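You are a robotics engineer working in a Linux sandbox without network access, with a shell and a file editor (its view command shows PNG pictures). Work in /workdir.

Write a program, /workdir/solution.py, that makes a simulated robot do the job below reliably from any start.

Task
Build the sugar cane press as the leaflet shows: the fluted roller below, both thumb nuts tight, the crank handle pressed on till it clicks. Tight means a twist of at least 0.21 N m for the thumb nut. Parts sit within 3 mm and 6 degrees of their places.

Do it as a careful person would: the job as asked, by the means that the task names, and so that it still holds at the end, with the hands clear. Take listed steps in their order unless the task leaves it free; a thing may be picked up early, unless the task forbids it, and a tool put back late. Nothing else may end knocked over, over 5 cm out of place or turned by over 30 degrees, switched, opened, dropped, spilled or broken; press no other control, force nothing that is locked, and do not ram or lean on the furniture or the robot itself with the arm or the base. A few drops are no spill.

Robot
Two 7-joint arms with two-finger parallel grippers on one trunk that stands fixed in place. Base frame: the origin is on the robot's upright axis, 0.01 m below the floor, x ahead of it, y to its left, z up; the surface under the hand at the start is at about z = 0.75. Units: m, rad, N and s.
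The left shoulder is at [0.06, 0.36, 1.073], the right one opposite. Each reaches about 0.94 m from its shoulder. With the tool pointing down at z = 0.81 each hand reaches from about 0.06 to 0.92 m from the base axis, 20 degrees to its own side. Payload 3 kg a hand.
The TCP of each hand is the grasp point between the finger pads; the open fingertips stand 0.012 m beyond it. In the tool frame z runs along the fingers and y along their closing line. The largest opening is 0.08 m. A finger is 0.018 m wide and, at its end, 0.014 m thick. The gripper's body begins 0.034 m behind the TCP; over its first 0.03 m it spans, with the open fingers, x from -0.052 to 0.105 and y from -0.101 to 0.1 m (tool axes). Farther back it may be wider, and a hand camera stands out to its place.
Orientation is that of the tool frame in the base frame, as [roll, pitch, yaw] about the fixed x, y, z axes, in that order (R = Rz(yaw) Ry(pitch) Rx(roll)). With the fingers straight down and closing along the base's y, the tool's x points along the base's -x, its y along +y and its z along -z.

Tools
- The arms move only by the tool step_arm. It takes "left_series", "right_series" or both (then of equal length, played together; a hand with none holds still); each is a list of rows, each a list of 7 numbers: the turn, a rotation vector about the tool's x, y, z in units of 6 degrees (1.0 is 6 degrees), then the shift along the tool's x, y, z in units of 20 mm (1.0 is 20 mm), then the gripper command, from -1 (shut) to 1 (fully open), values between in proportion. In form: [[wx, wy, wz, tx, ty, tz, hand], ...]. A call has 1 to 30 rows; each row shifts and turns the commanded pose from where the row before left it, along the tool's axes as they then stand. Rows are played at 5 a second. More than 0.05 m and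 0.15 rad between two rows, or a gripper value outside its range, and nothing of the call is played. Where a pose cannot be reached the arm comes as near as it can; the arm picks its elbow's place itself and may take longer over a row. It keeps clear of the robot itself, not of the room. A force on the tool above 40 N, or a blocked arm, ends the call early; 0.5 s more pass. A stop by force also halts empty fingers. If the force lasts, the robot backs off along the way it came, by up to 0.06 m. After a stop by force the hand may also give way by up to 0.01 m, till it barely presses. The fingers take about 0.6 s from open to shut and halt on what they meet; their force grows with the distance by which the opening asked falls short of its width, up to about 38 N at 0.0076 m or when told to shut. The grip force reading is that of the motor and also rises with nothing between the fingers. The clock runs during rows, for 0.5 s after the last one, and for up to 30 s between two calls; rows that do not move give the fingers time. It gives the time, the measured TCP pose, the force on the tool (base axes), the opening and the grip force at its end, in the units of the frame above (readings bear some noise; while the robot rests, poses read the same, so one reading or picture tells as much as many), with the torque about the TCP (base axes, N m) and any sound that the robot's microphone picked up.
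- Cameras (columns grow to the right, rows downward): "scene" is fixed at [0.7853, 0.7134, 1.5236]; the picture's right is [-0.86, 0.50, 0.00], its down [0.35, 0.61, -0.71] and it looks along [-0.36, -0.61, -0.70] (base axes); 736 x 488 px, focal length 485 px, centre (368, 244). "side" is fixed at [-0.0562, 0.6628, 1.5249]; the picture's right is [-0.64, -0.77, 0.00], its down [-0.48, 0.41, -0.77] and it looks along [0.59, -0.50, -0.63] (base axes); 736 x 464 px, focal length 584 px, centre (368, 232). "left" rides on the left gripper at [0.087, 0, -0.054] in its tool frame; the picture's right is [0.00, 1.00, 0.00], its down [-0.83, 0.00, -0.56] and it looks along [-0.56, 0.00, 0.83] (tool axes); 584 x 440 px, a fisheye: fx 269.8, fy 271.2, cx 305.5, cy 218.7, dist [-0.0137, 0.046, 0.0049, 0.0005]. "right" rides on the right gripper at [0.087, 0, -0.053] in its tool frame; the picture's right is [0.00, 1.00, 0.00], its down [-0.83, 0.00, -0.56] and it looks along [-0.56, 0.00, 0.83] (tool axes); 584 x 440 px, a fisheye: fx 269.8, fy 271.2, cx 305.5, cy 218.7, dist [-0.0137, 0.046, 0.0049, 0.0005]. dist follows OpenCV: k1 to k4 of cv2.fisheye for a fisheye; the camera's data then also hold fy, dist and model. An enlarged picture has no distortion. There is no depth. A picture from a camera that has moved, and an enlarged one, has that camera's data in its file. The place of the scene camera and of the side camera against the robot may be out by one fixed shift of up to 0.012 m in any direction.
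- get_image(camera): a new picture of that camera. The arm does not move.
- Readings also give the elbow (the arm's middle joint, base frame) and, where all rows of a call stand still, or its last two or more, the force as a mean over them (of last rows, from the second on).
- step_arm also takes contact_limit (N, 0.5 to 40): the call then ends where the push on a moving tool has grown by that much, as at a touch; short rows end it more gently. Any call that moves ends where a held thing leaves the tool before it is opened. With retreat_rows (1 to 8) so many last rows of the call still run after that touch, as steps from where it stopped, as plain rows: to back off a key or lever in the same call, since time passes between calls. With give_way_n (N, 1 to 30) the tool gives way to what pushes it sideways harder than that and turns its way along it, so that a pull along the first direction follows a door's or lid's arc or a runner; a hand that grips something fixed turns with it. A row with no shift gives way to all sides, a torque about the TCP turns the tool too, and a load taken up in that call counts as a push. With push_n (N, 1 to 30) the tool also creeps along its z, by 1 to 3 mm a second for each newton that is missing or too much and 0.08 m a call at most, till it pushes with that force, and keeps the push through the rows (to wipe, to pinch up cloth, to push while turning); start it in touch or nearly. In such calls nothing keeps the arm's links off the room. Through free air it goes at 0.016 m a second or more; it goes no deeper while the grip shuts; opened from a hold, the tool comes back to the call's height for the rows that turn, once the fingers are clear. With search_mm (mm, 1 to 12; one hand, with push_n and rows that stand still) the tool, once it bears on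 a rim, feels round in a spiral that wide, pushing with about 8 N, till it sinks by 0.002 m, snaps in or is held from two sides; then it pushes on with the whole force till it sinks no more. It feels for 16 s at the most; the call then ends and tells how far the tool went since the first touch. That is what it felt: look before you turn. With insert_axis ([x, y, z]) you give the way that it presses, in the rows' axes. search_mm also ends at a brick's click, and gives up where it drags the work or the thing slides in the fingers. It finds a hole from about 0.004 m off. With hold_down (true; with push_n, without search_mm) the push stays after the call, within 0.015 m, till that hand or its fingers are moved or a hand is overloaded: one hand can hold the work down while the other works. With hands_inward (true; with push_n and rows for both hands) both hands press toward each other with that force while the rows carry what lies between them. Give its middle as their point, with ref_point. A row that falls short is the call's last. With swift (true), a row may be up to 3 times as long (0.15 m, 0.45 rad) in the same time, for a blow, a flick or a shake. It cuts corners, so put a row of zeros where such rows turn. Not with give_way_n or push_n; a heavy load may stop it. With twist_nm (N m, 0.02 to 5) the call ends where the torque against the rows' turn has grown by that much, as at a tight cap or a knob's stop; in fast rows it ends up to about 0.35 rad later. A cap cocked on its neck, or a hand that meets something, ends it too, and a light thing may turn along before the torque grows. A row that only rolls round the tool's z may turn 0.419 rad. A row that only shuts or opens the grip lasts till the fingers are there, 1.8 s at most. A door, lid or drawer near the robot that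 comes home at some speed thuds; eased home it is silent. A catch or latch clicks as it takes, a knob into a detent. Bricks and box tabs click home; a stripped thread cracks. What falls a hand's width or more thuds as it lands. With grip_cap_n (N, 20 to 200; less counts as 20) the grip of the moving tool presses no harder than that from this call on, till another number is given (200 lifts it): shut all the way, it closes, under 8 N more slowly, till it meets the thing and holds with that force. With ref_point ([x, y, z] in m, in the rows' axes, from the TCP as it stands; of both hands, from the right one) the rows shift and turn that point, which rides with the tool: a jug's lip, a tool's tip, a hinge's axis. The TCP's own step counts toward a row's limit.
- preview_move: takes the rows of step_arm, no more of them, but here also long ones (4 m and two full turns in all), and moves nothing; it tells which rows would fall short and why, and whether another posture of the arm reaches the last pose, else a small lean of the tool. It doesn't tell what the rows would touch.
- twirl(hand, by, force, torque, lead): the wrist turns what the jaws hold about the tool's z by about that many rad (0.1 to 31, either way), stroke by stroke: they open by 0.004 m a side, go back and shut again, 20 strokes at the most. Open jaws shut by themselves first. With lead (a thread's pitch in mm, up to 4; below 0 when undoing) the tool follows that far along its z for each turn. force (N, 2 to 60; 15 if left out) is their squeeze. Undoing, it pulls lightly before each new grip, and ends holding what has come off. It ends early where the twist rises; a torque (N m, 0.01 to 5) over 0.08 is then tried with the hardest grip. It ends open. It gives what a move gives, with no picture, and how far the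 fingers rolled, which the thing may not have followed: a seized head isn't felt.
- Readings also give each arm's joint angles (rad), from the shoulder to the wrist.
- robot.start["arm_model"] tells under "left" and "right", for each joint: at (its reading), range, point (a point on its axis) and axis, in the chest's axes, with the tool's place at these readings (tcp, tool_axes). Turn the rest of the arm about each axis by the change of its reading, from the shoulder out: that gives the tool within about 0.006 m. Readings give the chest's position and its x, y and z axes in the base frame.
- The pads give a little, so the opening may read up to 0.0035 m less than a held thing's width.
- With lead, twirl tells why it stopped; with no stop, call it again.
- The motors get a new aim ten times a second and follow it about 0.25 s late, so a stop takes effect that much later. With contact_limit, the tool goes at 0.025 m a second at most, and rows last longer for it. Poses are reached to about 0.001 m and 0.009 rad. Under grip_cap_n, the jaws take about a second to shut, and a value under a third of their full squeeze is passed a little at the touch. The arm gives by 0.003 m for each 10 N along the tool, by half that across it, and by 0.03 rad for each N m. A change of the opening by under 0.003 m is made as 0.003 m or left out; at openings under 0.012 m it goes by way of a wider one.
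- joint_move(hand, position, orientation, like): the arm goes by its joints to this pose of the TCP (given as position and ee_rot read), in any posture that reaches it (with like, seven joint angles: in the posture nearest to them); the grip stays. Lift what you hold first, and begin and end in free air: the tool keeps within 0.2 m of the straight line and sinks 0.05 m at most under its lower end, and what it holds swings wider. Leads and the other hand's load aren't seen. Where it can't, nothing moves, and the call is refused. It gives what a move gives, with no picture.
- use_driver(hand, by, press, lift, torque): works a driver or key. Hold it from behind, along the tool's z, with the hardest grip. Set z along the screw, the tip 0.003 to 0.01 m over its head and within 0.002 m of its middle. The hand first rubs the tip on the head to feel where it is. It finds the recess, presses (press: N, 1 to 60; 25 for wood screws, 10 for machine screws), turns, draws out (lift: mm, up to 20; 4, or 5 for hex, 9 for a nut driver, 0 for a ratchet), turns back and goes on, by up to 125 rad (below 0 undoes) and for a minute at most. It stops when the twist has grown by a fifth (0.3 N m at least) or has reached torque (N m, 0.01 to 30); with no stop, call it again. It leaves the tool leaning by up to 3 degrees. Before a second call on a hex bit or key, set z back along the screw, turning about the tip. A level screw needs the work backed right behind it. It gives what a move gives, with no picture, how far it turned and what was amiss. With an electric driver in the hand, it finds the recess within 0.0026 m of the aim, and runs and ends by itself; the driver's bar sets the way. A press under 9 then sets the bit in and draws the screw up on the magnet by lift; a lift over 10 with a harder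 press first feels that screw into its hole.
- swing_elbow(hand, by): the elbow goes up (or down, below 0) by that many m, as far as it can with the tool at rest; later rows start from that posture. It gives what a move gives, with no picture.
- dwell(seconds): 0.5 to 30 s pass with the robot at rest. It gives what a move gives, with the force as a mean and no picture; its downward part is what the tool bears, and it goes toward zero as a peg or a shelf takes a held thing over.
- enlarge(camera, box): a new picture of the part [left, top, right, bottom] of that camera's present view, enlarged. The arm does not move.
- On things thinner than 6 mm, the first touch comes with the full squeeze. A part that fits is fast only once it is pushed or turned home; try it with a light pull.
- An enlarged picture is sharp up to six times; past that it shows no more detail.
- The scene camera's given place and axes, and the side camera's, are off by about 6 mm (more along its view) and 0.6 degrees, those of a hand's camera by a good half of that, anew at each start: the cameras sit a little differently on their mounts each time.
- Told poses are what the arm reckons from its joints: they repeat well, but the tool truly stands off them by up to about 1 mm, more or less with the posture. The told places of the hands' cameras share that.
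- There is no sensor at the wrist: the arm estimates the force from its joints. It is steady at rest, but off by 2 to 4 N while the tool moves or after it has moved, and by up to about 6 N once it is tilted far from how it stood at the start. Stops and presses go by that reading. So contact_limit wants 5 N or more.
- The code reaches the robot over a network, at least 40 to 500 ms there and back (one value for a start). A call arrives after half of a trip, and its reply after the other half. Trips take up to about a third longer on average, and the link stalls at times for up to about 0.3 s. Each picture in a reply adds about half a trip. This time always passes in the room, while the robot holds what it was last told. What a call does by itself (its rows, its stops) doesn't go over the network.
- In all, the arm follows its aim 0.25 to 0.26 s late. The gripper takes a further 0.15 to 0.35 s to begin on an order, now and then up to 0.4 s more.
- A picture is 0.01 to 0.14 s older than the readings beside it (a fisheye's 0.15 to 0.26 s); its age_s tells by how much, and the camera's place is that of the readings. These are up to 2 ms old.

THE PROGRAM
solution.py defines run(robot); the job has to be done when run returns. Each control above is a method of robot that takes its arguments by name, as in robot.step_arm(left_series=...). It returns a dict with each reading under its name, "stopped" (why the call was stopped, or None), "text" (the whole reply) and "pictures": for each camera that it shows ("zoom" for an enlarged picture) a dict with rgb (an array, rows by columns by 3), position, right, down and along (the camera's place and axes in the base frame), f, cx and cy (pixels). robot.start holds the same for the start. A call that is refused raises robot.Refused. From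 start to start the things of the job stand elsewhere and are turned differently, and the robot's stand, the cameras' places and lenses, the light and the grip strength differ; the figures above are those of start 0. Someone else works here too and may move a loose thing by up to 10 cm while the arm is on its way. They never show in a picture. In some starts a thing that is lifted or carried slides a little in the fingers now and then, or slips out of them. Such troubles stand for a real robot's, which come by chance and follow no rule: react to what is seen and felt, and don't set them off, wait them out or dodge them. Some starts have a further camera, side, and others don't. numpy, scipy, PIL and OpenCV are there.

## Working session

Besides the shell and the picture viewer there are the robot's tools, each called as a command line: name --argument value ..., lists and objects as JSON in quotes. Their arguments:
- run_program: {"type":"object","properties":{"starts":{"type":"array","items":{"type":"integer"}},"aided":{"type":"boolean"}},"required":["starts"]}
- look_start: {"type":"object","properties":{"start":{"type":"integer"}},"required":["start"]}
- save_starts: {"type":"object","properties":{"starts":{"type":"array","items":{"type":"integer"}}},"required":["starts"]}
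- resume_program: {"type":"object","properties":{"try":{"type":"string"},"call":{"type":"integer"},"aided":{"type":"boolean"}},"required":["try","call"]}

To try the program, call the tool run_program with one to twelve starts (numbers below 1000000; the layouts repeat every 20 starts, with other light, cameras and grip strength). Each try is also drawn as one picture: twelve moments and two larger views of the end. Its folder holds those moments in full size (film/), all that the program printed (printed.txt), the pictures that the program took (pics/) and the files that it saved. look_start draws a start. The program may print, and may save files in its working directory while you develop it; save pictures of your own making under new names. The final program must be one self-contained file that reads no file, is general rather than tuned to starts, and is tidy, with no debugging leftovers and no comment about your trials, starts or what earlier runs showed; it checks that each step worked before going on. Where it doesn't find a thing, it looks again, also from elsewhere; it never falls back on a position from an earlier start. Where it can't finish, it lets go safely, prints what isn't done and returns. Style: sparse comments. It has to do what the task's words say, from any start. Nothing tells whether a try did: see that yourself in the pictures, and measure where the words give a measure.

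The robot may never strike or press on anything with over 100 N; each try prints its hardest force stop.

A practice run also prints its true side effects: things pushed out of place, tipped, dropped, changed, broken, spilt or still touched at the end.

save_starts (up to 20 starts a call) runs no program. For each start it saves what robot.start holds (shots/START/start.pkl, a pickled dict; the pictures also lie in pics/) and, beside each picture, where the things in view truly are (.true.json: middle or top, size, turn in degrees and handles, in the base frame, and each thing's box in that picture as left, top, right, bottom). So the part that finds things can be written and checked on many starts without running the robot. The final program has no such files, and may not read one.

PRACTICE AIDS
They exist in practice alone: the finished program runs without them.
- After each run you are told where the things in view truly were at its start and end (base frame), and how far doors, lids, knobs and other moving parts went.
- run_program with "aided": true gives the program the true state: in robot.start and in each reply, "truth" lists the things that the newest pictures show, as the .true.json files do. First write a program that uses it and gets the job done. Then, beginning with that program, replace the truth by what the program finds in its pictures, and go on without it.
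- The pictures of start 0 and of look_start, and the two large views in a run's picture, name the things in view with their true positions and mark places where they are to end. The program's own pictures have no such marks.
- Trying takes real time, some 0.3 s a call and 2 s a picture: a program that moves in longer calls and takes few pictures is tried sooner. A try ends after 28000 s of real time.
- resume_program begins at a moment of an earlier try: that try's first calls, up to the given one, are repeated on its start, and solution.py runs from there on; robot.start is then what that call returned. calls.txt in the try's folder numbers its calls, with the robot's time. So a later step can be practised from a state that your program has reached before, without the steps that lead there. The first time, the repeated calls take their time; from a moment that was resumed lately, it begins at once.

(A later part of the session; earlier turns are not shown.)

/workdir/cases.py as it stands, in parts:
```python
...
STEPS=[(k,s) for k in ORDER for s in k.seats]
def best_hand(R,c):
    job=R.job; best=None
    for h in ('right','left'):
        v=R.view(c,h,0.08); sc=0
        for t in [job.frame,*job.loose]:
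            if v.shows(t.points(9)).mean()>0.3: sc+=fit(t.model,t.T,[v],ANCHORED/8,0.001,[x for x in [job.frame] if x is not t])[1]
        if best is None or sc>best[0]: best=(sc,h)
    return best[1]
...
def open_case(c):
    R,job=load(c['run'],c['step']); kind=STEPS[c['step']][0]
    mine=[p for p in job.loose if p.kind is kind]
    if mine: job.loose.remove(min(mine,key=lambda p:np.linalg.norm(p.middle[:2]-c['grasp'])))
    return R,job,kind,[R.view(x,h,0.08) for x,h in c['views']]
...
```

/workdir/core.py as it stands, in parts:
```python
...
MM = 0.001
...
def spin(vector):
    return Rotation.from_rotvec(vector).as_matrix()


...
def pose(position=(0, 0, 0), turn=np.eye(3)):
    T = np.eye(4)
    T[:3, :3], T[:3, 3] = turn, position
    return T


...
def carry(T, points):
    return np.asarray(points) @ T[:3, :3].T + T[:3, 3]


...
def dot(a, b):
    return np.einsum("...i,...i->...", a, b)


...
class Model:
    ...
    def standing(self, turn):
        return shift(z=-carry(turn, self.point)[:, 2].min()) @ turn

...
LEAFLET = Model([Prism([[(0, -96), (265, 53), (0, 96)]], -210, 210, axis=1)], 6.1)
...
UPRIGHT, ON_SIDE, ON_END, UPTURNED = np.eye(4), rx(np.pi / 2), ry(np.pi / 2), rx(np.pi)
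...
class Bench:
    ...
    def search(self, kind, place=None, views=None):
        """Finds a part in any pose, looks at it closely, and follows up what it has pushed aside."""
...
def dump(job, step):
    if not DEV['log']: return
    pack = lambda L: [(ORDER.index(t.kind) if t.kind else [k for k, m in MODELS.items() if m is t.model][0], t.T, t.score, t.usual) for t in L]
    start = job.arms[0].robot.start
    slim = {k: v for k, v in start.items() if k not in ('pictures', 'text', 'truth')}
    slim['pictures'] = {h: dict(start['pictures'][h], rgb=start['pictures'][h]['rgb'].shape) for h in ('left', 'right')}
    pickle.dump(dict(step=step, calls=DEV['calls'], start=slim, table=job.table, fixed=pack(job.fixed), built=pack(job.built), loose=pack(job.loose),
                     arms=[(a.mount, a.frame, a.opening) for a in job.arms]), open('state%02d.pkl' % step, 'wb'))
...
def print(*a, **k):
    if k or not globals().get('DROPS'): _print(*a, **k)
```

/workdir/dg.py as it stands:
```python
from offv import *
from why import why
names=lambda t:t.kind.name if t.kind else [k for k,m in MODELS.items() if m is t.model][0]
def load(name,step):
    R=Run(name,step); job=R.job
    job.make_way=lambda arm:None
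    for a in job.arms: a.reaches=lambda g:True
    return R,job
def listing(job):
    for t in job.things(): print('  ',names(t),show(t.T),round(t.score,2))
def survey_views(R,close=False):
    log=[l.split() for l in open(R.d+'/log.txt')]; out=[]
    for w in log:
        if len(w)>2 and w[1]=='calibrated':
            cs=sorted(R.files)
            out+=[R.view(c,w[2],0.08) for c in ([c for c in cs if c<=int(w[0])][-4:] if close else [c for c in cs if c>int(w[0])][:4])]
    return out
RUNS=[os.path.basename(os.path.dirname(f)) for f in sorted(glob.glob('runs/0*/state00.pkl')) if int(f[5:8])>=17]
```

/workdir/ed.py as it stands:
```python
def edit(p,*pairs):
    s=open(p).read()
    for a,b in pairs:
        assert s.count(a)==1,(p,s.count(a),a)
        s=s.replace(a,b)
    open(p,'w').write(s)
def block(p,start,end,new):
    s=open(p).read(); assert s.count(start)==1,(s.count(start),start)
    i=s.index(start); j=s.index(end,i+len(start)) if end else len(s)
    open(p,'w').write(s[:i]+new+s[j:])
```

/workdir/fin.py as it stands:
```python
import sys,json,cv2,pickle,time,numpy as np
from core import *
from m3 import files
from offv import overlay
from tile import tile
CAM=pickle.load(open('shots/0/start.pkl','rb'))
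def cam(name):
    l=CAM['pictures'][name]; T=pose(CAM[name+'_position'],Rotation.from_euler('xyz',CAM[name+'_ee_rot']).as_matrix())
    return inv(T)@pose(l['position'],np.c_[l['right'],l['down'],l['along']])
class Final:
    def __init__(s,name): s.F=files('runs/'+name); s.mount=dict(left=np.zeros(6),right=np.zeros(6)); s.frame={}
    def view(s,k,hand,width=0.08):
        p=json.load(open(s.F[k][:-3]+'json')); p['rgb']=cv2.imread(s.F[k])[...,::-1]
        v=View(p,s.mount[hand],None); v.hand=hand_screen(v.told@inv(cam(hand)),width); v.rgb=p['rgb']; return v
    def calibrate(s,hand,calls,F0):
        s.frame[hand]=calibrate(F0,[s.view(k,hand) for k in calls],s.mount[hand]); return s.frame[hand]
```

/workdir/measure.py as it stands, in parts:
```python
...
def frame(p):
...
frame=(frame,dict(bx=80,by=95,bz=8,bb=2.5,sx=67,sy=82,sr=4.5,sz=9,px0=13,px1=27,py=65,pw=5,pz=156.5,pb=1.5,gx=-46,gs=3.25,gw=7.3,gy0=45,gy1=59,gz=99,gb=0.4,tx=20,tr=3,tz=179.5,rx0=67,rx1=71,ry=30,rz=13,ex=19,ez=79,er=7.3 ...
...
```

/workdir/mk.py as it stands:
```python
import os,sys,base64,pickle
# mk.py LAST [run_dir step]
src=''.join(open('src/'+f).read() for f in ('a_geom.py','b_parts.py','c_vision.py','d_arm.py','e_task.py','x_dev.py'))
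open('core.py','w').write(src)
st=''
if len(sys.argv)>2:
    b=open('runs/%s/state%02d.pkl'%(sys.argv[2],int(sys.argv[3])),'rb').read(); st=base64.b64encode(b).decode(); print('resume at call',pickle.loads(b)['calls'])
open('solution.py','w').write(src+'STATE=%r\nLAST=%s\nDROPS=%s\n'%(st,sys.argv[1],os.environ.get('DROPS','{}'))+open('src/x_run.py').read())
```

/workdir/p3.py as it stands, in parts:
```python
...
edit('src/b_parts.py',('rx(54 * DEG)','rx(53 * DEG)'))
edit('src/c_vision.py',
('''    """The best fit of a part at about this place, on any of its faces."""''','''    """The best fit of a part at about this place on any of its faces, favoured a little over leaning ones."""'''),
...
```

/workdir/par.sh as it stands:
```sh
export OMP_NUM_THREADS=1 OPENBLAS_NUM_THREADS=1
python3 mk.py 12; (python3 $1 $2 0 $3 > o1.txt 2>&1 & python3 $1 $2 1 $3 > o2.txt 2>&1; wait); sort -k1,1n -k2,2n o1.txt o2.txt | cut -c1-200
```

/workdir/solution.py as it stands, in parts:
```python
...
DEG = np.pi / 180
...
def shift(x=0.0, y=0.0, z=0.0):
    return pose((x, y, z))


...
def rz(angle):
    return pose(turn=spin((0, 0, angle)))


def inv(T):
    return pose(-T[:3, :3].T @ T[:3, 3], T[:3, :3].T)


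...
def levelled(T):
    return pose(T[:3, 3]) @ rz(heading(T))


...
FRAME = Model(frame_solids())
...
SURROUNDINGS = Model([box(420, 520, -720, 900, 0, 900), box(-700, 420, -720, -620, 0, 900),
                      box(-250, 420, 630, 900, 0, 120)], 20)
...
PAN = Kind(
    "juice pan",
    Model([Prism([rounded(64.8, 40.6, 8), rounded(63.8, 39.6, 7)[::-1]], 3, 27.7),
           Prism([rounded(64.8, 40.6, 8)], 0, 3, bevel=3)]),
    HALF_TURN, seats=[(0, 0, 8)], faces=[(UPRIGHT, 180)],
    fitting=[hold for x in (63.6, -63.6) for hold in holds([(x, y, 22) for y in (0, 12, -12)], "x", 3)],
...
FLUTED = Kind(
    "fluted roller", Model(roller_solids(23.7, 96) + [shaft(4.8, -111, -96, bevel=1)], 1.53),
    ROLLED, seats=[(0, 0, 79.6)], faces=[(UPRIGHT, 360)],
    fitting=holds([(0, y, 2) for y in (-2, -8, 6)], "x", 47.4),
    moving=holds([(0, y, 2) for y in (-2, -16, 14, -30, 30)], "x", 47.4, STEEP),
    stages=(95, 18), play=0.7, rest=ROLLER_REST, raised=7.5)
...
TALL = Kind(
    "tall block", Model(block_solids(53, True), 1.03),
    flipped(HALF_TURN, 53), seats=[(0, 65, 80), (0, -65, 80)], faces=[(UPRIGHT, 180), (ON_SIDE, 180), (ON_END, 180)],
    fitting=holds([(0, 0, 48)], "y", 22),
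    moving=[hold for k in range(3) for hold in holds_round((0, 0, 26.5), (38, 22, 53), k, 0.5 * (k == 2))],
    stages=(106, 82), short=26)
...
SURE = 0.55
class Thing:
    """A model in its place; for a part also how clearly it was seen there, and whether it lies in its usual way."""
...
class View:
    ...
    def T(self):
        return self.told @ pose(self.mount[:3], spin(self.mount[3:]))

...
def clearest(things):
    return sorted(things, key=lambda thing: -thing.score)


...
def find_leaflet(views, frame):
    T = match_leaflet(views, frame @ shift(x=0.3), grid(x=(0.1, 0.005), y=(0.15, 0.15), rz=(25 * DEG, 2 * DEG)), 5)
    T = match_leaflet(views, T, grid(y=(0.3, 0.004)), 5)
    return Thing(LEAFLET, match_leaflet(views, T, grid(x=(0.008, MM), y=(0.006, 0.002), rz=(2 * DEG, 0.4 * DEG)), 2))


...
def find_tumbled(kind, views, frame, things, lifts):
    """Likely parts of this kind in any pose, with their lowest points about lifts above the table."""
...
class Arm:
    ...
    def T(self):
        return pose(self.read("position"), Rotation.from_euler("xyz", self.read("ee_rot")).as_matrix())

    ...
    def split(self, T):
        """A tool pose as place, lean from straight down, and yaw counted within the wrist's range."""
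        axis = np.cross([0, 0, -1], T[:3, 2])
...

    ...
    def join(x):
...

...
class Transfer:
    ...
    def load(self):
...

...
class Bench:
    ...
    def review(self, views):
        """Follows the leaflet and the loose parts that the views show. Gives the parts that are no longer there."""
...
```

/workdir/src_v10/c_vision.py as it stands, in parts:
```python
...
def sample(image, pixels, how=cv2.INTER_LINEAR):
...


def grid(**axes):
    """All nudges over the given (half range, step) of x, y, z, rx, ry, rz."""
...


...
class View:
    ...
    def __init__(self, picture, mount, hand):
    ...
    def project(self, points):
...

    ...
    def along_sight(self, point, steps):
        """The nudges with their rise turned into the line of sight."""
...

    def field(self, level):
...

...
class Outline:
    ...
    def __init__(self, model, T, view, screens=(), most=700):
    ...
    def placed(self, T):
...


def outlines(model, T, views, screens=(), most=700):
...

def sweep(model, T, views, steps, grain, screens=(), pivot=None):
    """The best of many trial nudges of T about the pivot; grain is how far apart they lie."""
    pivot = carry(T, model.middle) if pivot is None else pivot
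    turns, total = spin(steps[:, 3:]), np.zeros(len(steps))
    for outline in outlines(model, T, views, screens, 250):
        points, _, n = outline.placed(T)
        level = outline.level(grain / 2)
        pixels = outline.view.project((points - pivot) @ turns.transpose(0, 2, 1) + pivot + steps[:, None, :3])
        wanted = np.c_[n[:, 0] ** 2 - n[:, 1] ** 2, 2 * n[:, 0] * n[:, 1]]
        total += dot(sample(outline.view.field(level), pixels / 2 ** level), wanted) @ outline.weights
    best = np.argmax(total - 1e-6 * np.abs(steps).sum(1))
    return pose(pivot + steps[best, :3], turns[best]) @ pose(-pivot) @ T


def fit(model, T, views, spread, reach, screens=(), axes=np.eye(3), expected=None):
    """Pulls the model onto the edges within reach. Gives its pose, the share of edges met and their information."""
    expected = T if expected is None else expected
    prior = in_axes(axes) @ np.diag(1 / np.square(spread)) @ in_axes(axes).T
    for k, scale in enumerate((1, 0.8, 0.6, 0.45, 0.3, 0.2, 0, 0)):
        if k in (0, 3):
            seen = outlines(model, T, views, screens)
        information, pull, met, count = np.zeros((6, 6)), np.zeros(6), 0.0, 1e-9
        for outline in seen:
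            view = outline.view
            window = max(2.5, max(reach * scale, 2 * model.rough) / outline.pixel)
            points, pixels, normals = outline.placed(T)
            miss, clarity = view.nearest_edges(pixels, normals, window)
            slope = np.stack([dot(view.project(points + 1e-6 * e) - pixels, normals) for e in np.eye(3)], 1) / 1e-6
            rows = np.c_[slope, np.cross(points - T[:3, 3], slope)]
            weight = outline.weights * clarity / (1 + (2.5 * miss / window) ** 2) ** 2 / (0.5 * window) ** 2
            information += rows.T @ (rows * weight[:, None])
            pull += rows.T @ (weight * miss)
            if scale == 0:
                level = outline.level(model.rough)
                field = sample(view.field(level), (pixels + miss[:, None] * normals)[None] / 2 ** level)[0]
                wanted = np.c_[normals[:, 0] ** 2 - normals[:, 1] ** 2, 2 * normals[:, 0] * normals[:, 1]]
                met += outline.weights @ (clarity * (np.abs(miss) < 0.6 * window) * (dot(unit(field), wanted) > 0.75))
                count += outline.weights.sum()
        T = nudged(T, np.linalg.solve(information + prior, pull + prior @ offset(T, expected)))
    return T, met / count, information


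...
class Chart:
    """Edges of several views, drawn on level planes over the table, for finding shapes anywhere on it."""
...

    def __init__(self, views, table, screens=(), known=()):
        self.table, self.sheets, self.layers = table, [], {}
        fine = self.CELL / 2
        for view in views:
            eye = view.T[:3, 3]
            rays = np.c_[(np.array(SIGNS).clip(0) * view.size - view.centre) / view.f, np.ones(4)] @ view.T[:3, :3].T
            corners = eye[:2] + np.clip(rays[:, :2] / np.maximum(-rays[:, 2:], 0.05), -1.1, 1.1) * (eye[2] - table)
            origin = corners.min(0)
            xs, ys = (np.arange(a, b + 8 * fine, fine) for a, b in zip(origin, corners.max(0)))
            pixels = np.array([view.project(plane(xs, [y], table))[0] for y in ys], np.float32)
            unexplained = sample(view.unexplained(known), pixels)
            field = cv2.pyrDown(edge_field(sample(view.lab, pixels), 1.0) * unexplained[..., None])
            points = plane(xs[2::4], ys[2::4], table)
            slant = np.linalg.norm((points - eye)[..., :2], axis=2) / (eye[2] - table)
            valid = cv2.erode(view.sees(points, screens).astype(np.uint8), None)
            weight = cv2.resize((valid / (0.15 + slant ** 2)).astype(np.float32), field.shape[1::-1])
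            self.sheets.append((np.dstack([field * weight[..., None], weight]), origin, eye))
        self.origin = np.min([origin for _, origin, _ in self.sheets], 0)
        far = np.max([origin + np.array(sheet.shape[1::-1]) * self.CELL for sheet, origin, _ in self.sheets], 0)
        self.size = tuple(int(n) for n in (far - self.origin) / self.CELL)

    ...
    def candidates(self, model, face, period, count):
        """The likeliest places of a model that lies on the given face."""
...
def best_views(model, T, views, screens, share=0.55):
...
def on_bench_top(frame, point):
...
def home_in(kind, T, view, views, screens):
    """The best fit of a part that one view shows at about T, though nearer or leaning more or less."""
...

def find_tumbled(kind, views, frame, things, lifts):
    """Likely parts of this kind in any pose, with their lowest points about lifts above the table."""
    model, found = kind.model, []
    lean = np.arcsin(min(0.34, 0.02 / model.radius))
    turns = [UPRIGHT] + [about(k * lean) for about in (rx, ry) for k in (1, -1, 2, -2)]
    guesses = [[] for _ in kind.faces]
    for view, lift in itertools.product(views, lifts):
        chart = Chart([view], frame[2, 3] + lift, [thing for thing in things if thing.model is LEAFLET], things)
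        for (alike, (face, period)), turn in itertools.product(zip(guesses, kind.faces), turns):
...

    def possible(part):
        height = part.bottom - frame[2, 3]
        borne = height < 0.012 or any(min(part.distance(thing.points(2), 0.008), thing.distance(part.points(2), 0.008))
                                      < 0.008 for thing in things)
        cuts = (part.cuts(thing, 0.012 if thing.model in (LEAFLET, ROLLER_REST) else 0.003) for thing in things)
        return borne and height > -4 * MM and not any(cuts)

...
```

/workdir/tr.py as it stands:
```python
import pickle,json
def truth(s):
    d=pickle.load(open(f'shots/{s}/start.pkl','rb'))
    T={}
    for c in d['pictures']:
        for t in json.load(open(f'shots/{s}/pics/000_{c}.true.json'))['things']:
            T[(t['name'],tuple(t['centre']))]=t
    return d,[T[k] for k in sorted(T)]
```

```bash
cd /workdir && for r in 037 040 041; do echo == $r; tail -c 1400 runs/$(ls runs | grep ^$r | head -1)/solution.py | grep ^DROPS; python3 sumc.py $r; done; cat > t40.py <<'E'
import sys,glob,re
for r in sys.argv[1:]:
  for d in sorted(glob.glob('runs/%s_*'%r)):
    L=[l.split() for l in open(d+'/log.txt') if len(l.split())>1]
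    for i,w in enumerate(L):
        if w[1]=='CHAOS':
            j=next((k for k in range(i,len(L)) if L[k][1] in('STEP','DONE')),len(L))
            fail=[' '.join(x[3:])[:40] for x in L[i:j] if x[1]=='FAILED']
            tr=[' '.join(x[2:]) for x in L[i:i+7] if x[1]=='TRUE']
            if fail: print(d[5:8],d[-3:],w[0],' || '.join(tr),'->',fail[0])
E
python3 t40.py 037 040 041
```

```text
== 037
DROPS={n:(4,28) for n in range(12)}
220 juice@54+97/s1 short@479+88/s1 feed@775+142/s2 drops 12
222 juice@53+151/s1 thumb@737+188/s1 feed@925+95/s1 drops 12
224 short@495+243/s3 thumb@872+126 feed@998+88/s1 drops 12
226 juice@54+99/s1 tall@272+458/s4FAIL drops 4
228 juice@54+134/s4FAIL flute@188+422/s4FAIL tall@666+140/s5FAIL drops 3
230 crank@746+139/s2 drops 12
232 juice@53+118/s2 flute@171+96/s1 smoot@403+104/s4FAIL thumb@783+137/s2 feed@920+128/s4FAIL drops 11
234 juice@53+88/s1 flute@141+151/s2 short@557+119/s2 thumb@809+120/s1 drops 12
236 flute@110+98/s1 feed@811+253/s5FAIL crank@1064+91/s4FAIL drops 11
238 flute@137+159/s2 tall@296+116/s1 tall@412+112/s1 thumb@854+253/s3 drops 12
== 040
DROPS={n:(-5,4) for n in range(12)}
241 juice@54+92/s1 flute@146+88/s1 tall@252+99/s1 smoot@351+127/s4FAIL short@478+63/s1 thumb@657+75/s1 thumb@732+317/s5FAIL drops 11
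243 juice@54+132/s1 tall@202+169/s1 tall@371+413/s5FAIL drops 3
245 juice@54+300/s4FAIL flute@354+428/s4FAIL smoot@948+128/s4FAIL short@1076+110/s1 short@1186+442/s5FAIL top@1628+91/s5FAIL drops 7
247 juice@53+42/s1 tall@111+184/s1 tall@295+432/s5FAIL drops 3
249 juice@54+461/s4FAIL tall@532+67/s1 tall@599+241/s5FAIL drops 4
251 juice@53+81/s1 tall@153+151/s1 tall@304+170/s2 smoot@474+450/s5FAIL short@1040+563/s4FAIL top@1603+302/s5FAIL drops 8
253 juice@62+63/s1 flute@125+107/s5FAIL tall@291+129/s1 short@476+286/s2 short@762+619/s5FAIL top@1381+90/s4FAIL drops 7
255 juice@54+68/s2 tall@201+160/s2 smoot@361+59/s1 short@482+120/s5FAIL thumb@680+189/s2 thumb@869+193/s1 feed@1062+62/s1 drops 10
== 041
DROPS={0:(-13,2)}
187 juice@53+62/s1 drops 1
193 drops 1
197 drops 1
199 juice@53+372/s4FAIL drops 1
200 drops 1
202 juice@57+514/s4FAIL drops 1
204 juice@54+48/s1 drops 1
206 drops 1
212 juice@54+50/s1 drops 1
216 drops 1
037 226 301 tall block (0, 65, 106) [ 80. 133.] -90 tilt 0 || tall block (302, 244, -730) [-740. -718.] 104 tilt 90 -> no tall block is in sight
037 228 65 juice pan (13, 256, 21) [ 8. 37.] -7 tilt 180 -> the juice pan isn't where it was seen
037 228 199 fluted roller (-448, -108, -716) [-747. -685.] -76 tilt 90 -> no fluted roller is in sight
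037 232 415 smooth roller (67, -9, 60) [ 16. 105.] -95 tilt 101 -> the smooth roller can't be taken as it s
037 232 935 feed plate (-80, 434, 15) [-1. 31.] -97 tilt 105 -> the right hand didn't arrive (stopped in
037 236 1076 crank handle (42, -116, 13) [ 0. 24.] -36 tilt 90 -> the crank handle can't be taken as it se
040 241 362 smooth roller (50, -13, 55) [13. 98.] -39 tilt 78 -> the smooth roller can't be taken as it s
040 245 66 juice pan (117, 129, 20) [ 1. 39.] -11 tilt 173 -> no juice pan is in sight
040 245 365 fluted roller (-151, -562, -715) [-748. -682.] 89 tilt 90 -> no fluted roller is in sight
040 245 962 smooth roller (143, 5, 24) [ 1. 48.] 35 tilt 90 -> the smooth roller can't be taken as it s
040 245 1639 top bridge (-149, 6, 15) [-13. 43.] 74 tilt 139 -> the top bridge can't be taken as it seem
040 249 67 juice pan (-206, 123, 22) [-8. 53.] -119 tilt 167 -> no juice pan is in sight
040 249 650 tall block (1, 65, 105) [ 79. 132.] -90 tilt 0 || tall block (-103, 10, 18) [-1. 37.] -145 tilt 90 -> the tall block sits 15.7 mm off
040 251 486 smooth roller (0, -10, 137) [108. 165.] -96 tilt 93 -> no smooth roller is in sight
040 251 1070 short block (1, 66, 145) [134. 157.] 90 tilt 0 || short block (3, 5, 24) [13. 35.] 27 tilt 90 -> no short block is in sight
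040 251 1616 top bridge (-233, 108, 13) [-0. 26.] -127 tilt 0 -> the top bridge doesn't go in
040 253 136 fluted roller (32, -22, 46) [ 4. 87.] 85 tilt 83 -> the fluted roller can't be taken as it s
040 253 1394 top bridge (99, 119, 14) [-14. 42.] 101 tilt 139 -> the top bridge can't be taken as it seem
041 199 66 juice pan (-130, -30, 20) [-1. 43.] 141 tilt 174 -> no juice pan is in sight
041 202 70 juice pan (-161, -11, 14) [-0. 28.] 77 tilt 0 -> no juice pan is in sight
```

```bash
cd /workdir && for r in $(ls runs | cut -c1-3 | sort -u | tail -27); do d=$(ls -d runs/${r}_* | head -1); c=$(tail -c 1400 $d/solution.py | grep -c "^DROPS={[0-9n]"); [ $c = 1 ] && continue; n=$(ls -d runs/${r}_* | wc -l); s=$(cat runs/${r}_*/printed.txt | grep -c "left the tool\|isn't in its seat"); echo "$r tries $n slips $s"; for e in runs/${r}_*; do if grep -q "EXC\|Giving" $e/printed.txt; then echo "    $e $(grep "EXC\|Giving" $e/printed.txt | cut -c1-100)"; fi; done; done
```

```text
025 tries 1 slips 0
    runs/025_start110 EXC no feed plate is in sight
026 tries 1 slips 2
    runs/026_start110 EXC a hand isn't free
027 tries 1 slips 0
028 tries 1 slips 0
029 tries 1 slips 0
031 tries 10 slips 15
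    runs/031_start140 EXC no thumb nut is in sight
    runs/031_start148 EXC no thumb nut is in sight
033 tries 1 slips 0
034 tries 1 slips 0
035 tries 10 slips 1
036 tries 10 slips 3
038 tries 10 slips 5
    runs/038_start303 Giving up: the feed plate can't be taken as it seems to lie.
    runs/038_start307 Giving up: no juice pan is in sight.
039 tries 3 slips 2
    runs/039_start308 EXC the juice pan can't be taken as it seems to lie
042 tries 1 slips 0
043 tries 1 slips 0
044 tries 10 slips 5
045 tries 1 slips 0
    runs/045_start241 EXC no smooth roller is in sight
046 tries 1 slips 0
047 tries 1 slips 0
048 tries 1 slips 0
049 tries 1 slips 0
    runs/049_start245 EXC no smooth roller is in sight
050 tries 1 slips 0
    runs/050_start245 EXC no smooth roller is in sight
051 tries 10 slips 9
    runs/051_start324 Giving up: no juice pan is in sight.
    runs/051_start329 Giving up: no tall block is in sight.
```

```bash
cd /workdir && for d in runs/035_* runs/036_*; do echo -n "${d: -3} "; awk '/STEP 0/{f=1} /STEP 1 /{f=0} f' $d/log.txt | grep "plan\|carry" | cut -c6-140 | tr -s ' ' | tr '\n' ';'; grep -m1 "found juice" $d/log.txt | cut -c23-80 | tr -s ' '; done; cat lay.py | head -60; cat runs/038_start307/printed.txt; grep -A12 -m1 "STOP" runs/039_start308/log.txt | cut -c1-160
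```

```text
181  plan right cost 0.89 width 0.003 [488. 169. 754. 0. -0. 0. 237.] [ 458. -223. 761. 0. -0. 0. 85.]; carry 30 [36, 36, 36, 36, 79, 101, 145, 215, 215, 215]; [-128.8 400.8 0.7 -0. -0.1 152. ] 0.93
183  plan right cost 0.79 width 0.003 [430. 182. 766. -0. 0. 0. 35.] [ 465. -235. 775. 0. -0. 0. 86.]; carry 31 [36, 43, 43, 43, 61, 88, 89, 215, 215, 216, 133]; [-78.4 359.4 -1.1 0. 0. 128.9] 0.93
185  plan left cost 0.85 width 0.003 [444. 459. 766. -4. 6. 0. 33.] [562. -53. 775. 7. -0. 0. -93.]; carry 40 [35, 35, 36, 54, 55, 88, 89, 91, 90, 89, 214, 192, 214, 133]; [-45.4 453.8 -0.3 0.1 -0. 125.9] 0.96
187  plan right cost 0.72 width 0.003 [333. 186. 762. 0. 0. 0. 36.] [ 461. -141. 769. 0. 0. 0. 94.]; carry 29 [36, 44, 44, 44, 44, 59, 216, 216, 216, 216]; [-126.1 274.7 0.6 0.1 0. 121.7] 0.92
189  plan right cost 0.28 width 0.003 [521. 224. 755. 0. 0. 0. -23.] [ 713. -222. 763. -0. -0. -0. -87.]; carry 38 [35, 35, 35, 35, 35, 45, 59, 59, 59, 192, 215, 215, 215]; [-130.4 399.4 -0.3 0.1 0. 63.4] 0.9
191  plan right cost 0.87 width 0.003 [338. 147. 757. -0. 0. 0. 30.] [ 582. -145. 766. -0. -0. -0. -86.]; carry 30 [35, 35, 35, 85, 92, 192, 215, 215, 215, 215]; [-119.2 269.4 -0.7 0. 0. 116.1] 0.86
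193  plan right cost 0.68 width 0.003 [371. 244. 755. -0. -0. -0. 100.] [453. -85. 763. 0. -0. 0. 84.]; carry 30 [36, 36, 36, 72, 79, 62, 62, 216, 193, 216]; [-123.4 335. -0. -0. -0. 16. ] 0.98
195  plan left cost 0.75 width 0.003 [756. 153. 758. 5. 4. 0. -51.] [ 525. -175. 766. 7. -0. 0. -93.]; plan right cost 1.42 width 0.003 [666. 63. 758. -11. -9. -0. 129.] [ 526. -163. 766. 14. -1. 0. -93.]; carry 40 [36, 37, 38, 39, 110, 94, 47, 74, 103, 236, 236, 226, 220, 134]; [229.3 297.9 0.4 0. 0. 42.6] 0.94
197  plan right cost 0.76 width 0.003 [367. 312. 757. 0. 0. 0. 106.] [ 448. -125. 764. 0. -0. 0. 84.]; carry 32 [37, 42, 42, 42, 44, 44, 51, 60, 217, 217, 217]; [-133.5 448.2 0.7 0. 0. 21.4] 0.98
199  plan right cost 0.82 width 0.003 [365. 270. 759. 0. -0. 0. 78.] [ 419. -127. 768. 0. 0. 0. 91.]; carry 31 [35, 35, 44, 61, 62, 88, 89, 216, 216, 215, 136]; [-46.6 383.7 -0.5 -0. -0. 167.2] 0.97
200  plan right cost 0.53 width 0.003 [364. 216. 771. -0. -0. -0. 184.] [450. -11. 780. 0. 0. 0. 94.]; carry 22 [36, 49, 59, 109, 135, 216, 215, 134]; [-144.3 284.9 -1.3 -0. -0. 89.9] 0.84
202  plan right cost 0.77 width 0.003 [381. 255. 763. 0. 0. 0. 183.] [ 425. -117. 771. 0. 0. 0. 95.]; carry 32 [35, 49, 58, 58, 61, 61, 61, 58, 215, 215, 215]; [-87.3 426.3 0.1 0.1 0.1 88. ] 0.96
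204  plan right cost 0.75 width 0.003 [306. 236. 770. 0. -0. 0. 83.] [ 428. -144. 778. 0. 0. 0. 91.]; carry 30 [35, 35, 35, 44, 62, 89, 115, 215, 215, 215]; [-117.4 373.2 -0.4 -0. -0.1 172.8] 0.98
206  plan right cost 0.78 width 0.003 [328. 215. 766. 0. 0. 0. 74.] [ 406. -114. 775. 0. -0. 0. 88.]; carry 27 [36, 36, 36, 36, 36, 115, 216, 216, 216]; [-89.7 310.1 -0.6 0. -0. 166.7] 0.9
208  plan left cost 0.66 width 0.003 [442. 38. 768. 4. 6. 0. -31.] [ 653. -109. 777. 7. 0. 0. -88.]; carry 24 [35, 43, 44, 55, 166, 215, 215, 215]; [-175.7 101.7 -0.8 0. 0. 56.8] 0.93
210  plan right cost 0.70 width 0.003 [354. 108. 760. -0. 0. 0. 7.] [ 507. -101. 769. 0. 0. 0. 95.]; carry 22 [36, 59, 59, 135, 193, 193, 216, 133]; [-184. 146.3 -0.8 0. 0. 92.7] 0.95
212  plan right cost 0.77 width 0.003 [336. 274. 759. 0. 0. 0. 4.] [ 425. -107. 767. 0. 0. 0. 93.]; carry 28 [35, 43, 43, 61, 43, 52, 215, 215, 215, 134]; [-121.6 309.2 -0.3 0. 0. 91.7] 0.92
214  plan right cost 0.63 width 0.003 [533. 223. 771. 0. 0. 0. 140.] [ 512. -206. 779. 0. -0. 0. 83.]; plan right cost 0.63 width 0.003 [434. 207. 771. 0. -1. 0. 140.] [ 512. -206. 779. 0. -0. 0. 83.]; carry 30 [36, 36, 44, 62, 62, 62, 62, 216, 216, 216]; [-66.7 475.9 -0.1 0. 0. 56.7] 0.99
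216  plan right cost 0.84 width 0.003 [616. 204. 755. 0. 0. 0. 157.] [ 660. -179. 763. 0. 0. 0. 92.]; carry 31 [72, 72, 115, 143, 143, 143, 143, 217, 217, 217, 139]; [-79.3 435.1 0.2 0.1 0.1 65. ] 0.97
218  plan right cost 0.71 width 0.003 [301. 307. 772. 0. 0. 0. 39.] [ 570. -175. 779. -0. -0. -0. -87.]; plan right cost 0.71 width 0.003 [399. 222. 772. 0. 0. 0. 219.] [ 570. -175. 779. -0. -0. -0. -87.]; carry 48 [36, 71, 56, 36, 58, 83, 89, 89, 89, 193, 193, 193, 216, 216, 216, 216]; [-134.1 462. 0.3 0. -0. 125.8] 1.0
# layouts from truth, for offline planning
import sys,types,glob
from core import *
import core
from tr import truth
def frames():
    if os.path.exists('frames.pkl'): return pickle.load(open('frames.pkl','rb'))
    out={}
    for s in range(20):
        st,T=truth(s)
        f=sorted(glob.glob(f'runs/01[079]_start{s}/state00.pkl'))
        if f: d=pickle.load(open(f[-1],'rb')); out[s]=(d['fixed'][0][1],d['fixed'][1][1],d['loose']); continue
        z=np.median([t['foot_top_z'][0] for t in T])
        F=find_frame([View(st['pictures'][c],np.zeros(6)) for c in ('scene','side') if c in st['pictures']],z)
        print(s,F and (show(F.T),F.score),len(T))
        if not F: continue
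        F=levelled(F.T); F[2,3]=z; L=F@shift(0.29); loose=[]
        for t in T:
            c=np.array(t['centre'])
            if 'leaflet' in t['name'] and 'cane' in t['name']: L=shift(c[0],c[1],z)@rz((t['yaw']+90)*DEG)
            for i,k in enumerate(ORDER):
                if k.name==t['name']:
                    yaw=t['yaw'] if k is CRANK else (t['yaw']+90)%180-90 if k in (FLUTED,SMOOTH) else t['yaw']+90
                    P=rz(yaw*DEG)@k.faces[0][0]; m=carry(P,k.model.middle); loose.append((i,shift(c[0]-m[0],c[1]-m[1],z)@P,0.9,0))
        out[s]=(F,L,loose)
    pickle.dump(out,open('frames.pkl','wb')); return out
def make(s):
    F,L,loose=frames()[s]; st,_=truth(s)
    job=Assembly(types.SimpleNamespace(start=st)); job.frame=Thing(FRAME,F); job.table=F[2,3]
    job.loose=[Thing(ORDER[k].model,T,ORDER[k],sc,True) for k,T,sc,f in loose]
    job.fixed=[job.frame,Thing(LEAFLET,L),Thing(SURROUNDINGS,F)]+[Thing(p.kind.rest,p.T) for p in job.loose if p.kind.rest]
    job.make_way=lambda arm:None
    for a in job.arms: a.reaches=lambda g:True; a.frame=F
    job.trace=[]
    def search(*a): raise Setback("in sight")
    job.search=search
    def pick(t): job.trace.append(t); job.loose.remove(t.part)
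    def put(t,goal): t.part.T=goal; job.loose.append(t.part)
    job.pick,job.put_down,job.hand_over=pick,put,lambda t:job.trace.append(t.onward)
    return job
def step(job,kind,seat):
    job.trace.clear(); t0=time.time()
    goals=[job.frame.T@seat@ry(r*DEG) for r in ((0,20,-20,180,160,200) if kind is CRANK else (0,))]
    try: job.fetch(kind,seat); r=''
    except Setback as e: r='-' if 'in sight' in str(e) else 'FAIL'
    job.built.append(Thing(kind.model,goals[0],kind))
    return kind.name[:2]+':'+r+'>'.join('%s%s%.1f'%(t.arm.name[0].upper(),'(%s)'%t.part.kind.name[:2]*t.stopover,t.cost) for t in job.trace)+(' %ds'%(time.time()-t0) if time.time()-t0>8 else '')
if __name__=='__main__':
    for s in map(int,sys.argv[1:]):
        if s not in frames(): continue
        job=make(s); print(s,*[step(job,k,seat) for k in ORDER for seat in k.seats],flush=True)
Trying again: the right hand didn't arrive (stopped in row 29 (right hand): the held thing left the tool; the commanded pose is now the measured one).
Trying again: the juice pan isn't where it was seen.
Trying again: the juice pan isn't where it was seen.
Trying again: no juice pan is in sight.
Trying again: no juice pan is in sight.
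Trying again: no juice pan is in sight.
Trying again: no juice pan is in sight.
Giving up: no juice pan is in sight.
Not done: juice pan, fluted roller, tall block, tall block, smooth roller, short block, short block, top bridge, thumb nut, thumb nut, feed plate, crank handle.
  89 STOP step_arm stopped in row 30 (left hand): the held thing left the tool; the commanded pose is now the measured one
  93   seated 0.25 [ 0.8 -0.1  0.  -0.  -0.   0.1] high 0.12 [ 0.  -0.1  2.5  0.  -0.   0. ]
  93 SETBACK the juice pan isn't in its seat
  95 SHORT left hand out of reach, approached as far as the arm can: row 5 (row 5: the arm is stretched; short by 0.009 m and 0.0 rad)
 105   guess juice pan 0.91 [ 19.1  -2.6  12.   -4.3   0.3 176.5]
 114   found juice pan [19.3 -2.4 11.4  0.1 -2.9 -3.4] 0.92
 114   plan right stop cost 3.10 width 0.027800000000000002 [ 598. -227.  766.   18.   -1.    0.   87.] [428.  23. 768.  -5.  17.   0. 197.]
 117   sighted 0.89 [-0.4   1.24  0.1  -0.01  0.   -0.24]
 119   sighted 0.9 [-0.13 -0.18  0.28 -0.01 -0.   -0.31]
 123   gripped [ 0.09 -0.21  0.01 -0.28 -0.17 -0.04] width 27.0 42.1
 124   carry 40 [37, 50, 37, 51, 57, 57, 57, 81, 81, 68, 69, 133, 69, 50]
 126 STOP step_arm stopped in row 7 (right hand): the held thing left the tool; the commanded pose is now the measured one
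 126 SETBACK the right hand didn't arrive (stopped in row 7 (right hand): the held thing left the tool; the commanded pose is now the measured one)
```

```bash
cd /workdir && cat > t41.py <<'E'
from cases import *
out=[]
for d in sorted(glob.glob('runs/03[27]_*')+glob.glob('runs/04[01]_*')):
    L=[l.split() for l in open(d+'/log.txt') if len(l.split())>1]
    for i,w in enumerate(L):
        if w[1]=='STEP': step=int(w[2])
        if w[1]=='plan': grasp=np.array(re.findall(r'-?\d+',' '.join(w).split('[')[1])[:2],float)*MM
        if w[1]=='CHAOS':
            tr=[' '.join(x) for x in L[i:i+7] if x[1]=='TRUE']
            true=[(np.array(eval(re.search(r'\(.*\)',t)[0])),int(t.split()[-1])) for t in tr]
            kind=STEPS[step][0]
            done=[carry(s,kind.model.middle)/MM for k,s in STEPS[:step] if k is kind]
            true=[(q,t) for q,t in true if abs(q[0])<90 and abs(q[1])<110 and q[2]>20 and not any(np.linalg.norm(q-x)<5 for x in done)]
            if true:
                R=Run(d[5:],step); c=int(w[0]); cs=[x for x in sorted(R.files) if c<x<c+20][:3]
                out.append(dict(run=d[5:],step=step,call=c,views=[(x,best_hand(R,x)) for x in cs],grasp=grasp,true=true)); print(d,c,kind.name,true,[h[0] for _,h in out[-1]['views']])
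pickle.dump(out,open('cases_press.pkl','wb'))
E
python3 t41.py
```

```text
runs/032_start161 390 smooth roller [(array([15, 19, 31]), 90)] ['r', 'r', 'r']
runs/032_start163 120 fluted roller [(array([ 37, -23,  58]), 78)] ['r', 'r', 'r']
runs/032_start167 886 top bridge [(array([ 30, 100,  81]), 80)] ['r', 'r', 'r']
runs/037_start232 415 smooth roller [(array([67, -9, 60]), 101)] ['r', 'r', 'r']
runs/040_start241 158 fluted roller [(array([ 2, 27, 83]), 44)] ['r', 'r', 'r']
runs/040_start241 247 tall block [(array([ -1,  65, 106]), 0)] ['l', 'r', 'r']
runs/040_start241 362 smooth roller [(array([ 50, -13,  55]), 78)] ['r', 'r', 'r']
runs/040_start241 572 short block [(array([  0, -65, 144]), 0)] ['l', 'l', 'l']
runs/040_start243 197 fluted roller [(array([  1, -18,  79]), 90)] ['r', 'l', 'l']
runs/040_start247 90 juice pan [(array([ 0,  1, 22]), 0)] ['r', 'r', 'r']
runs/040_start247 106 fluted roller [(array([  0, -18,  79]), 90)] ['r', 'l', 'l']
runs/040_start249 527 fluted roller [(array([  2, -24,  84]), 86)] ['r', 'l', 'l']
runs/040_start251 148 fluted roller [(array([ -1, -18,  79]), 90)] ['r', 'l', 'l']
runs/040_start251 486 smooth roller [(array([  0, -10, 137]), 93)] ['r', 'r', 'r']
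runs/040_start251 1070 short block [(array([ 3,  5, 24]), 90)] ['r', 'r', 'r']
runs/040_start253 76 juice pan [(array([86,  3, 25]), 11)] ['r', 'r', 'r']
runs/040_start253 136 fluted roller [(array([ 32, -22,  46]), 83)] ['l', 'l', 'l']
runs/040_start255 69 juice pan [(array([ 3, -7, 26]), 3)] ['r', 'r', 'r']
runs/040_start255 136 fluted roller [(array([  0, -18,  80]), 90)] ['r', 'l', 'l']
runs/041_start187 66 juice pan [(array([-12,  -5,  26]), 3)] ['r', 'r', 'r']
runs/041_start193 66 juice pan [(array([-52,  -2,  27]), 4)] ['r', 'r', 'r']
runs/041_start204 95 juice pan [(array([-24,   1,  25]), 3)] ['r']
runs/041_start212 97 juice pan [(array([ 0, -1, 21]), 0)] ['r']
runs/041_start216 66 juice pan [(array([-73,  -1,  27]), 10)] ['r', 'r', 'r']
```

```bash
cd /workdir && cat ed.py | head -30; cat > t42.py <<'E'
from cases import *
import fin
C=pickle.load(open('cases_press.pkl','rb'))
C=[c for c in C if len({h for _,h in c['views']})==1 and len(c['views'])==3]+[None]
for c in C[int(sys.argv[2])::2]:
    if c:
        R,job,kind,V=open_case(c); F=job.frame.T; job.review(V); things=[x for x in job.things() if x.model is not SURROUNDINGS and (not x.kind or x.score>SURE)]
    else:
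        R=fin.Final('051_start329'); F=levelled(R.calibrate('right',(8,11,14,17),shift(.649,-.226,.734)@rz(3*DEG))); kind=TALL
        V=[R.view(k,'right') for k in (173,176,179)]; c=dict(run='051_start329',call=0,true=[(np.array([0,-86,102]),90)])
        things=[Thing(FRAME,F),find_leaflet(V,F)]+[Thing(k.model,F@k.seats[0],k) for k in (PAN,FLUTED,TALL)]
    t=time.time()
    G=clearest(find_tumbled(kind,V,F,things,np.arange(0.01,0.18,0.026)))
    err=lambda p:min((np.linalg.norm(carry(inv(F),p.middle)/MM-q),t) for q,t in c['true'])
    f=lambda p:'%.2f(e%d t%d/%d)'%(p.score,err(p)[0],np.arccos(p.T[2,2])/DEG,err(p)[1])
    print(c['run'][9:],c['call'],kind.name[:5],'%.0fs'%(time.time()-t),*[f(p) for p in G[:1]],'|',*[f(p) for p in G[1:] if (err(p)[0]<6)!=(err(G[0])[0]<6)][:1],flush=True)
E
sed -i 's/python3 mk.py 12;/cp solution.py .keep.py; python3 mk.py 12; mv .keep.py solution.py;/' par.sh; bash par.sh t42.py x | tee press_old.txt
```

```text
def edit(p,*pairs):
    s=open(p).read()
    for a,b in pairs:
        assert s.count(a)==1,(p,s.count(a),a)
        s=s.replace(a,b)
    open(p,'w').write(s)
def block(p,start,end,new):
    s=open(p).read(); assert s.count(start)==1,(s.count(start),start)
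    i=s.index(start); j=s.index(end,i+len(start)) if end else len(s)
    open(p,'w').write(s[:i]+new+s[j:])
161 390 smoot 26s 0.81(e0 t19/90) | 0.58(e224 t25/90)
163 120 flute 51s 0.83(e1 t20/78) | 0.29(e134 t22/78)
167 886 top b 45s 0.36(e154 t0/80) |
187 66 juice 22s 0.96(e1 t3/3) | 0.43(e11 t0/3)
193 66 juice 28s 0.95(e0 t3/4) | 0.63(e12 t0/4)
216 66 juice 26s 0.93(e5 t10/10) | 0.70(e9 t0/10)
232 415 smoot 28s 0.90(e1 t10/101) | 0.25(e75 t19/101)
241 158 flute 38s 0.92(e1 t45/44) | 0.38(e226 t11/44)
241 362 smoot 26s |
241 572 short 8s 0.00(e140 t39/0) |
247 90 juice 8s 0.56(e45 t35/0) |
251 486 smoot 23s 0.71(e3 t22/93) | 0.32(e107 t44/93)
251 1070 short 39s 0.29(e65 t80/90) |
253 76 juice 24s 0.92(e3 t9/11) | 0.87(e6 t9/11)
253 136 flute 52s 0.80(e2 t11/83) | 0.43(e37 t34/83)
255 69 juice 22s 0.92(e2 t2/3) | 0.49(e10 t0/3)
329 0 tall  35s 0.57(e91 t84/90) |
```

```bash
cd /workdir && time bash par.sh t12.py cases30.pkl > table_old.txt; wc -l table_old.txt; awk '{print $1,$2,$3,$4,$5,$6}' table_old.txt | tr '\n' ';'
```

```text
45 table_old.txt
120 65 juice 5s 0.97(e2 t2/4);120 422 flute 10s 0.86(e0 t11/78);120 864 tall 7s hidden 0.73(e445;121 67 juice 4s | gone;121 225 flute 7s 0.91(e1 t11/100);121 581 tall 11s 0.82(e1 t0/0);121 705 tall 11s 0.80(e1 t59/59);123 66 juice 4s 0.98(e1 t3/3);123 588 flute 8s 0.81(e2 t0/90);123 899 tall 11s 0.86(e0 t0/0);123 962 tall 12s 0.83(e0 t90/90);123 1153 smoot 5s 0.85(e0 t30/90);123 1203 short 11s 0.95(e193 t29/0);123 1785 top b 8s 0.83(e0;124 65 juice 6s 0.84(e1 t2/180);124 690 flute 9s 0.78(e0 t2/90);124 1249 tall 12s 0.78(e0 t0/0);124 1439 tall 12s 0.93(e1 t89/90);127 65 juice 5s 0.97(e1 t3/5);127 531 flute 10s 0.90(e1 t24/90);127 1004 tall 13s 0.89(e0 t90/90);128 64 juice 5s 0.95(e0 t10/11);128 613 tall 11s 0.92(e1 t90/90);128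 810 smoot 8s 0.86(e1 t5/90);128 884 short 14s 0.82(e2 t5/0);128 938 short 12s 0.85(e2 t0/0);128 991 top b 9s hidden;133 112 flute 7s 0.81(e0 t0/90);133 174 tall 6s 0.83(e2 t0/0);133 354 smoot 5s 0.75(e1 t29/90);133 418 short 12s 0.79(e1 t0/0);133 483 short 12s 0.80(e1 t0/0);133 574 top b 10s 0.97(e1;135 65 juice 4s 0.95(e2 t5/6);135 582 flute 7s 0.83(e2 t18/90);135 661 tall 12s 0.86(e1 t0/0);135 829 smoot 4s 0.79(e1 t4/90);135 1205 short 13s 0.82(e1 t0/0);135 1268 short 15s 0.79(e1 t0/0);135 1322 top b 9s 0.92(e1;136 114 flute 11s 0.48(e1 t0/90);136 601 tall 9s 0.69(e13 t89/90);138 65 juice 4s 0.93(e3 t25/26);138 625 flute 10s 0.84(e2 t0/90);138 1466 tall 11s 0.83(e4 t89/90);
real	3m32.082s
user	6m36.930s
sys	0m2.612s
```

```bash
cd /workdir && cat > p5.py <<'E'
from ed import *
p='src/c_vision.py'
block(p,'def sweep(','def fit(','''def rated_sweep(model, T, views, steps, grain, screens=(), pivot=None):
    """The best of many trial nudges of T about the pivot, and how well its edges are met; grain: their spacing."""
    pivot = carry(T, model.middle) if pivot is None else pivot
    turns, total, count = spin(steps[:, 3:]), np.zeros(len(steps)), 1e-9
    for outline in outlines(model, T, views, screens, 250):
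        points, _, n = outline.placed(T)
        level = outline.level(grain / 2)
        pixels = outline.view.project((points - pivot) @ turns.transpose(0, 2, 1) + pivot + steps[:, None, :3])
        wanted = np.c_[n[:, 0] ** 2 - n[:, 1] ** 2, 2 * n[:, 0] * n[:, 1]]
        total += dot(sample(outline.view.field(level), pixels / 2 ** level), wanted) @ outline.weights
        count += outline.weights.sum()
    best = np.argmax(total - 1e-6 * np.abs(steps).sum(1))
    return pose(pivot + steps[best, :3], turns[best]) @ pose(-pivot) @ T, total[best] / count


def sweep(*arguments):
    return rated_sweep(*arguments)[0]


''')
edit(p,('''    def __init__(self, views, table, screens=(), known=()):
''','''    def __init__(self, views, table, screens=(), known=(), area=(-np.inf, np.inf)):
'''),
('''            origin = corners.min(0)
            xs, ys = (np.arange(a, b + 8 * fine, fine) for a, b in zip(origin, corners.max(0)))
''','''            origin, far = np.clip([corners.min(0), corners.max(0)], *area)
            xs, ys = (np.arange(a, b + 8 * fine, fine) for a, b in zip(origin, far))
'''))
block(p,'def find_tumbled(','    def possible(part)','''def glimpses(kind, views, frame, things, lifts):
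    """For each face of the kind, the poses that single views suggest, rated by all views; each with its view."""
    model, guesses = kind.model, [[] for _ in kind.faces]
    lean = np.arcsin(min(0.34, 0.02 / model.radius))
    turns = [UPRIGHT] + [about(k * lean) for about in (rx, ry) for k in (1, -1, 2, -2)]
    leaflets, depths = [thing for thing in things if thing.model is LEAFLET], grid(z=(0.015, 0.003))
    for view, lift in itertools.product(views, lifts):
        reach = np.inf if lift < 0.008 else 0.12 + model.radius
        chart = Chart([view], frame[2, 3] + lift, leaflets, things, (frame[:2, 3] - reach, frame[:2, 3] + reach))
        for (alike, (face, period)), turn in itertools.product(zip(guesses, kind.faces), turns):
            for guess in chart.candidates(model, model.standing(turn @ face), max(period, np.pi / 2), 4):
                if on_bench_top(frame, guess.middle):
                    guess.T, rating = rated_sweep(model, guess.T, views, view.along_sight(guess.middle, depths), 0.003)
                    guess.score = WEIGHT * guess.score + rating
                    alike.append((guess, view))
    return [sorted(alike, key=lambda pair: -pair[0].score) for alike in guesses]


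def find_tumbled(kind, views, frame, things, lifts):
    """Likely parts of this kind in any pose, with their lowest points about lifts above the table."""
    model, found = kind.model, []
    for alike in glimpses(kind, views, frame, things, lifts):
        tried = []
        for guess, view in alike:
            nearby = sum(np.linalg.norm(guess.middle - place) < 0.04 for place in tried)
            if len(tried) < 24 / len(kind.faces) and nearby < 4:
                tried.append(guess.middle)
                found.append(home_in(kind, guess.T, view, best_views(model, guess.T, views, things, 0.3), things))

''')
open('src/x_dev.py','a').write("WEIGHT=float(os.environ.get('W',0.5))\n")
E
PYTHONPATH=. python3 p5.py && W=0.5 bash par.sh t42.py x
```

```text
161 390 smoot 28s 0.81(e0 t26/90) | 0.58(e224 t27/90)
163 120 flute 51s 0.83(e1 t14/78) | 0.62(e18 t3/78)
167 886 top b 44s 0.36(e154 t0/80) |
187 66 juice 22s 0.95(e1 t3/3) | 0.44(e11 t0/3)
193 66 juice 27s 0.95(e0 t3/4) | 0.63(e12 t0/4)
216 66 juice 27s 0.91(e5 t11/10) | 0.69(e9 t0/10)
232 415 smoot 28s 0.90(e1 t10/101) | 0.40(e106 t23/101)
241 158 flute 45s 0.92(e1 t46/44) | 0.39(e243 t18/44)
241 362 smoot 27s 0.76(e0 t21/78) | 0.32(e17 t36/78)
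241 572 short 17s 0.79(e44 t89/0) |
247 90 juice 8s 0.62(e26 t11/0) |
251 486 smoot 27s 0.71(e3 t22/93) | 0.32(e46 t47/93)
251 1070 short 39s 0.36(e70 t9/90) |
253 76 juice 24s 0.92(e3 t9/11) | 0.86(e6 t7/11)
253 136 flute 48s 0.80(e3 t18/83) | 0.49(e41 t13/83)
255 69 juice 23s 0.93(e1 t2/3) | 0.50(e10 t0/3)
329 0 tall  33s 0.84(e2 t89/90) | 0.46(e99 t96/90)
```

```bash
cd /workdir && W=0.5 bash par.sh t12.py cases30.pkl > table_new.txt; cat > cmp.py <<'E'
import sys,re
def rd(f):
    o={}
    for l in open(f):
        w=l.split(); m=re.search(r'(\d\.\d\d)\(e(\d+)',l); o[w[0],w[1],w[2]]=(float(m[1]),int(m[2])) if m else (0,999)
    return o
a,b=rd(sys.argv[1]),rd(sys.argv[2])
for k in a:
    if abs(a[k][0]-b[k][0])>0.04 or (a[k][1]<6)!=(b[k][1]<6): print(*k,a[k],b[k])
print(sum(v[1]<6 for v in a.values()),sum(v[1]<6 for v in b.values()),len(a))
E
python3 cmp.py table_old.txt table_new.txt
```

```text
120 864 tall (0.73, 445) (0.82, 415)
121 67 juice (0, 999) (0.49, 24)
123 1203 short (0.95, 193) (0.77, 1)
136 601 tall (0.69, 13) (0.72, 4)
41 43 45
```

save_starts --starts '[329,324]'

```text
shots/329: start.pkl, pics/000_scene.true.json, pics/000_right.true.json, pics/000_left.true.json, pics/000_side.true.json
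shots/324: start.pkl, pics/000_scene.true.json, pics/000_right.true.json, pics/000_left.true.json, pics/000_side.true.json
```

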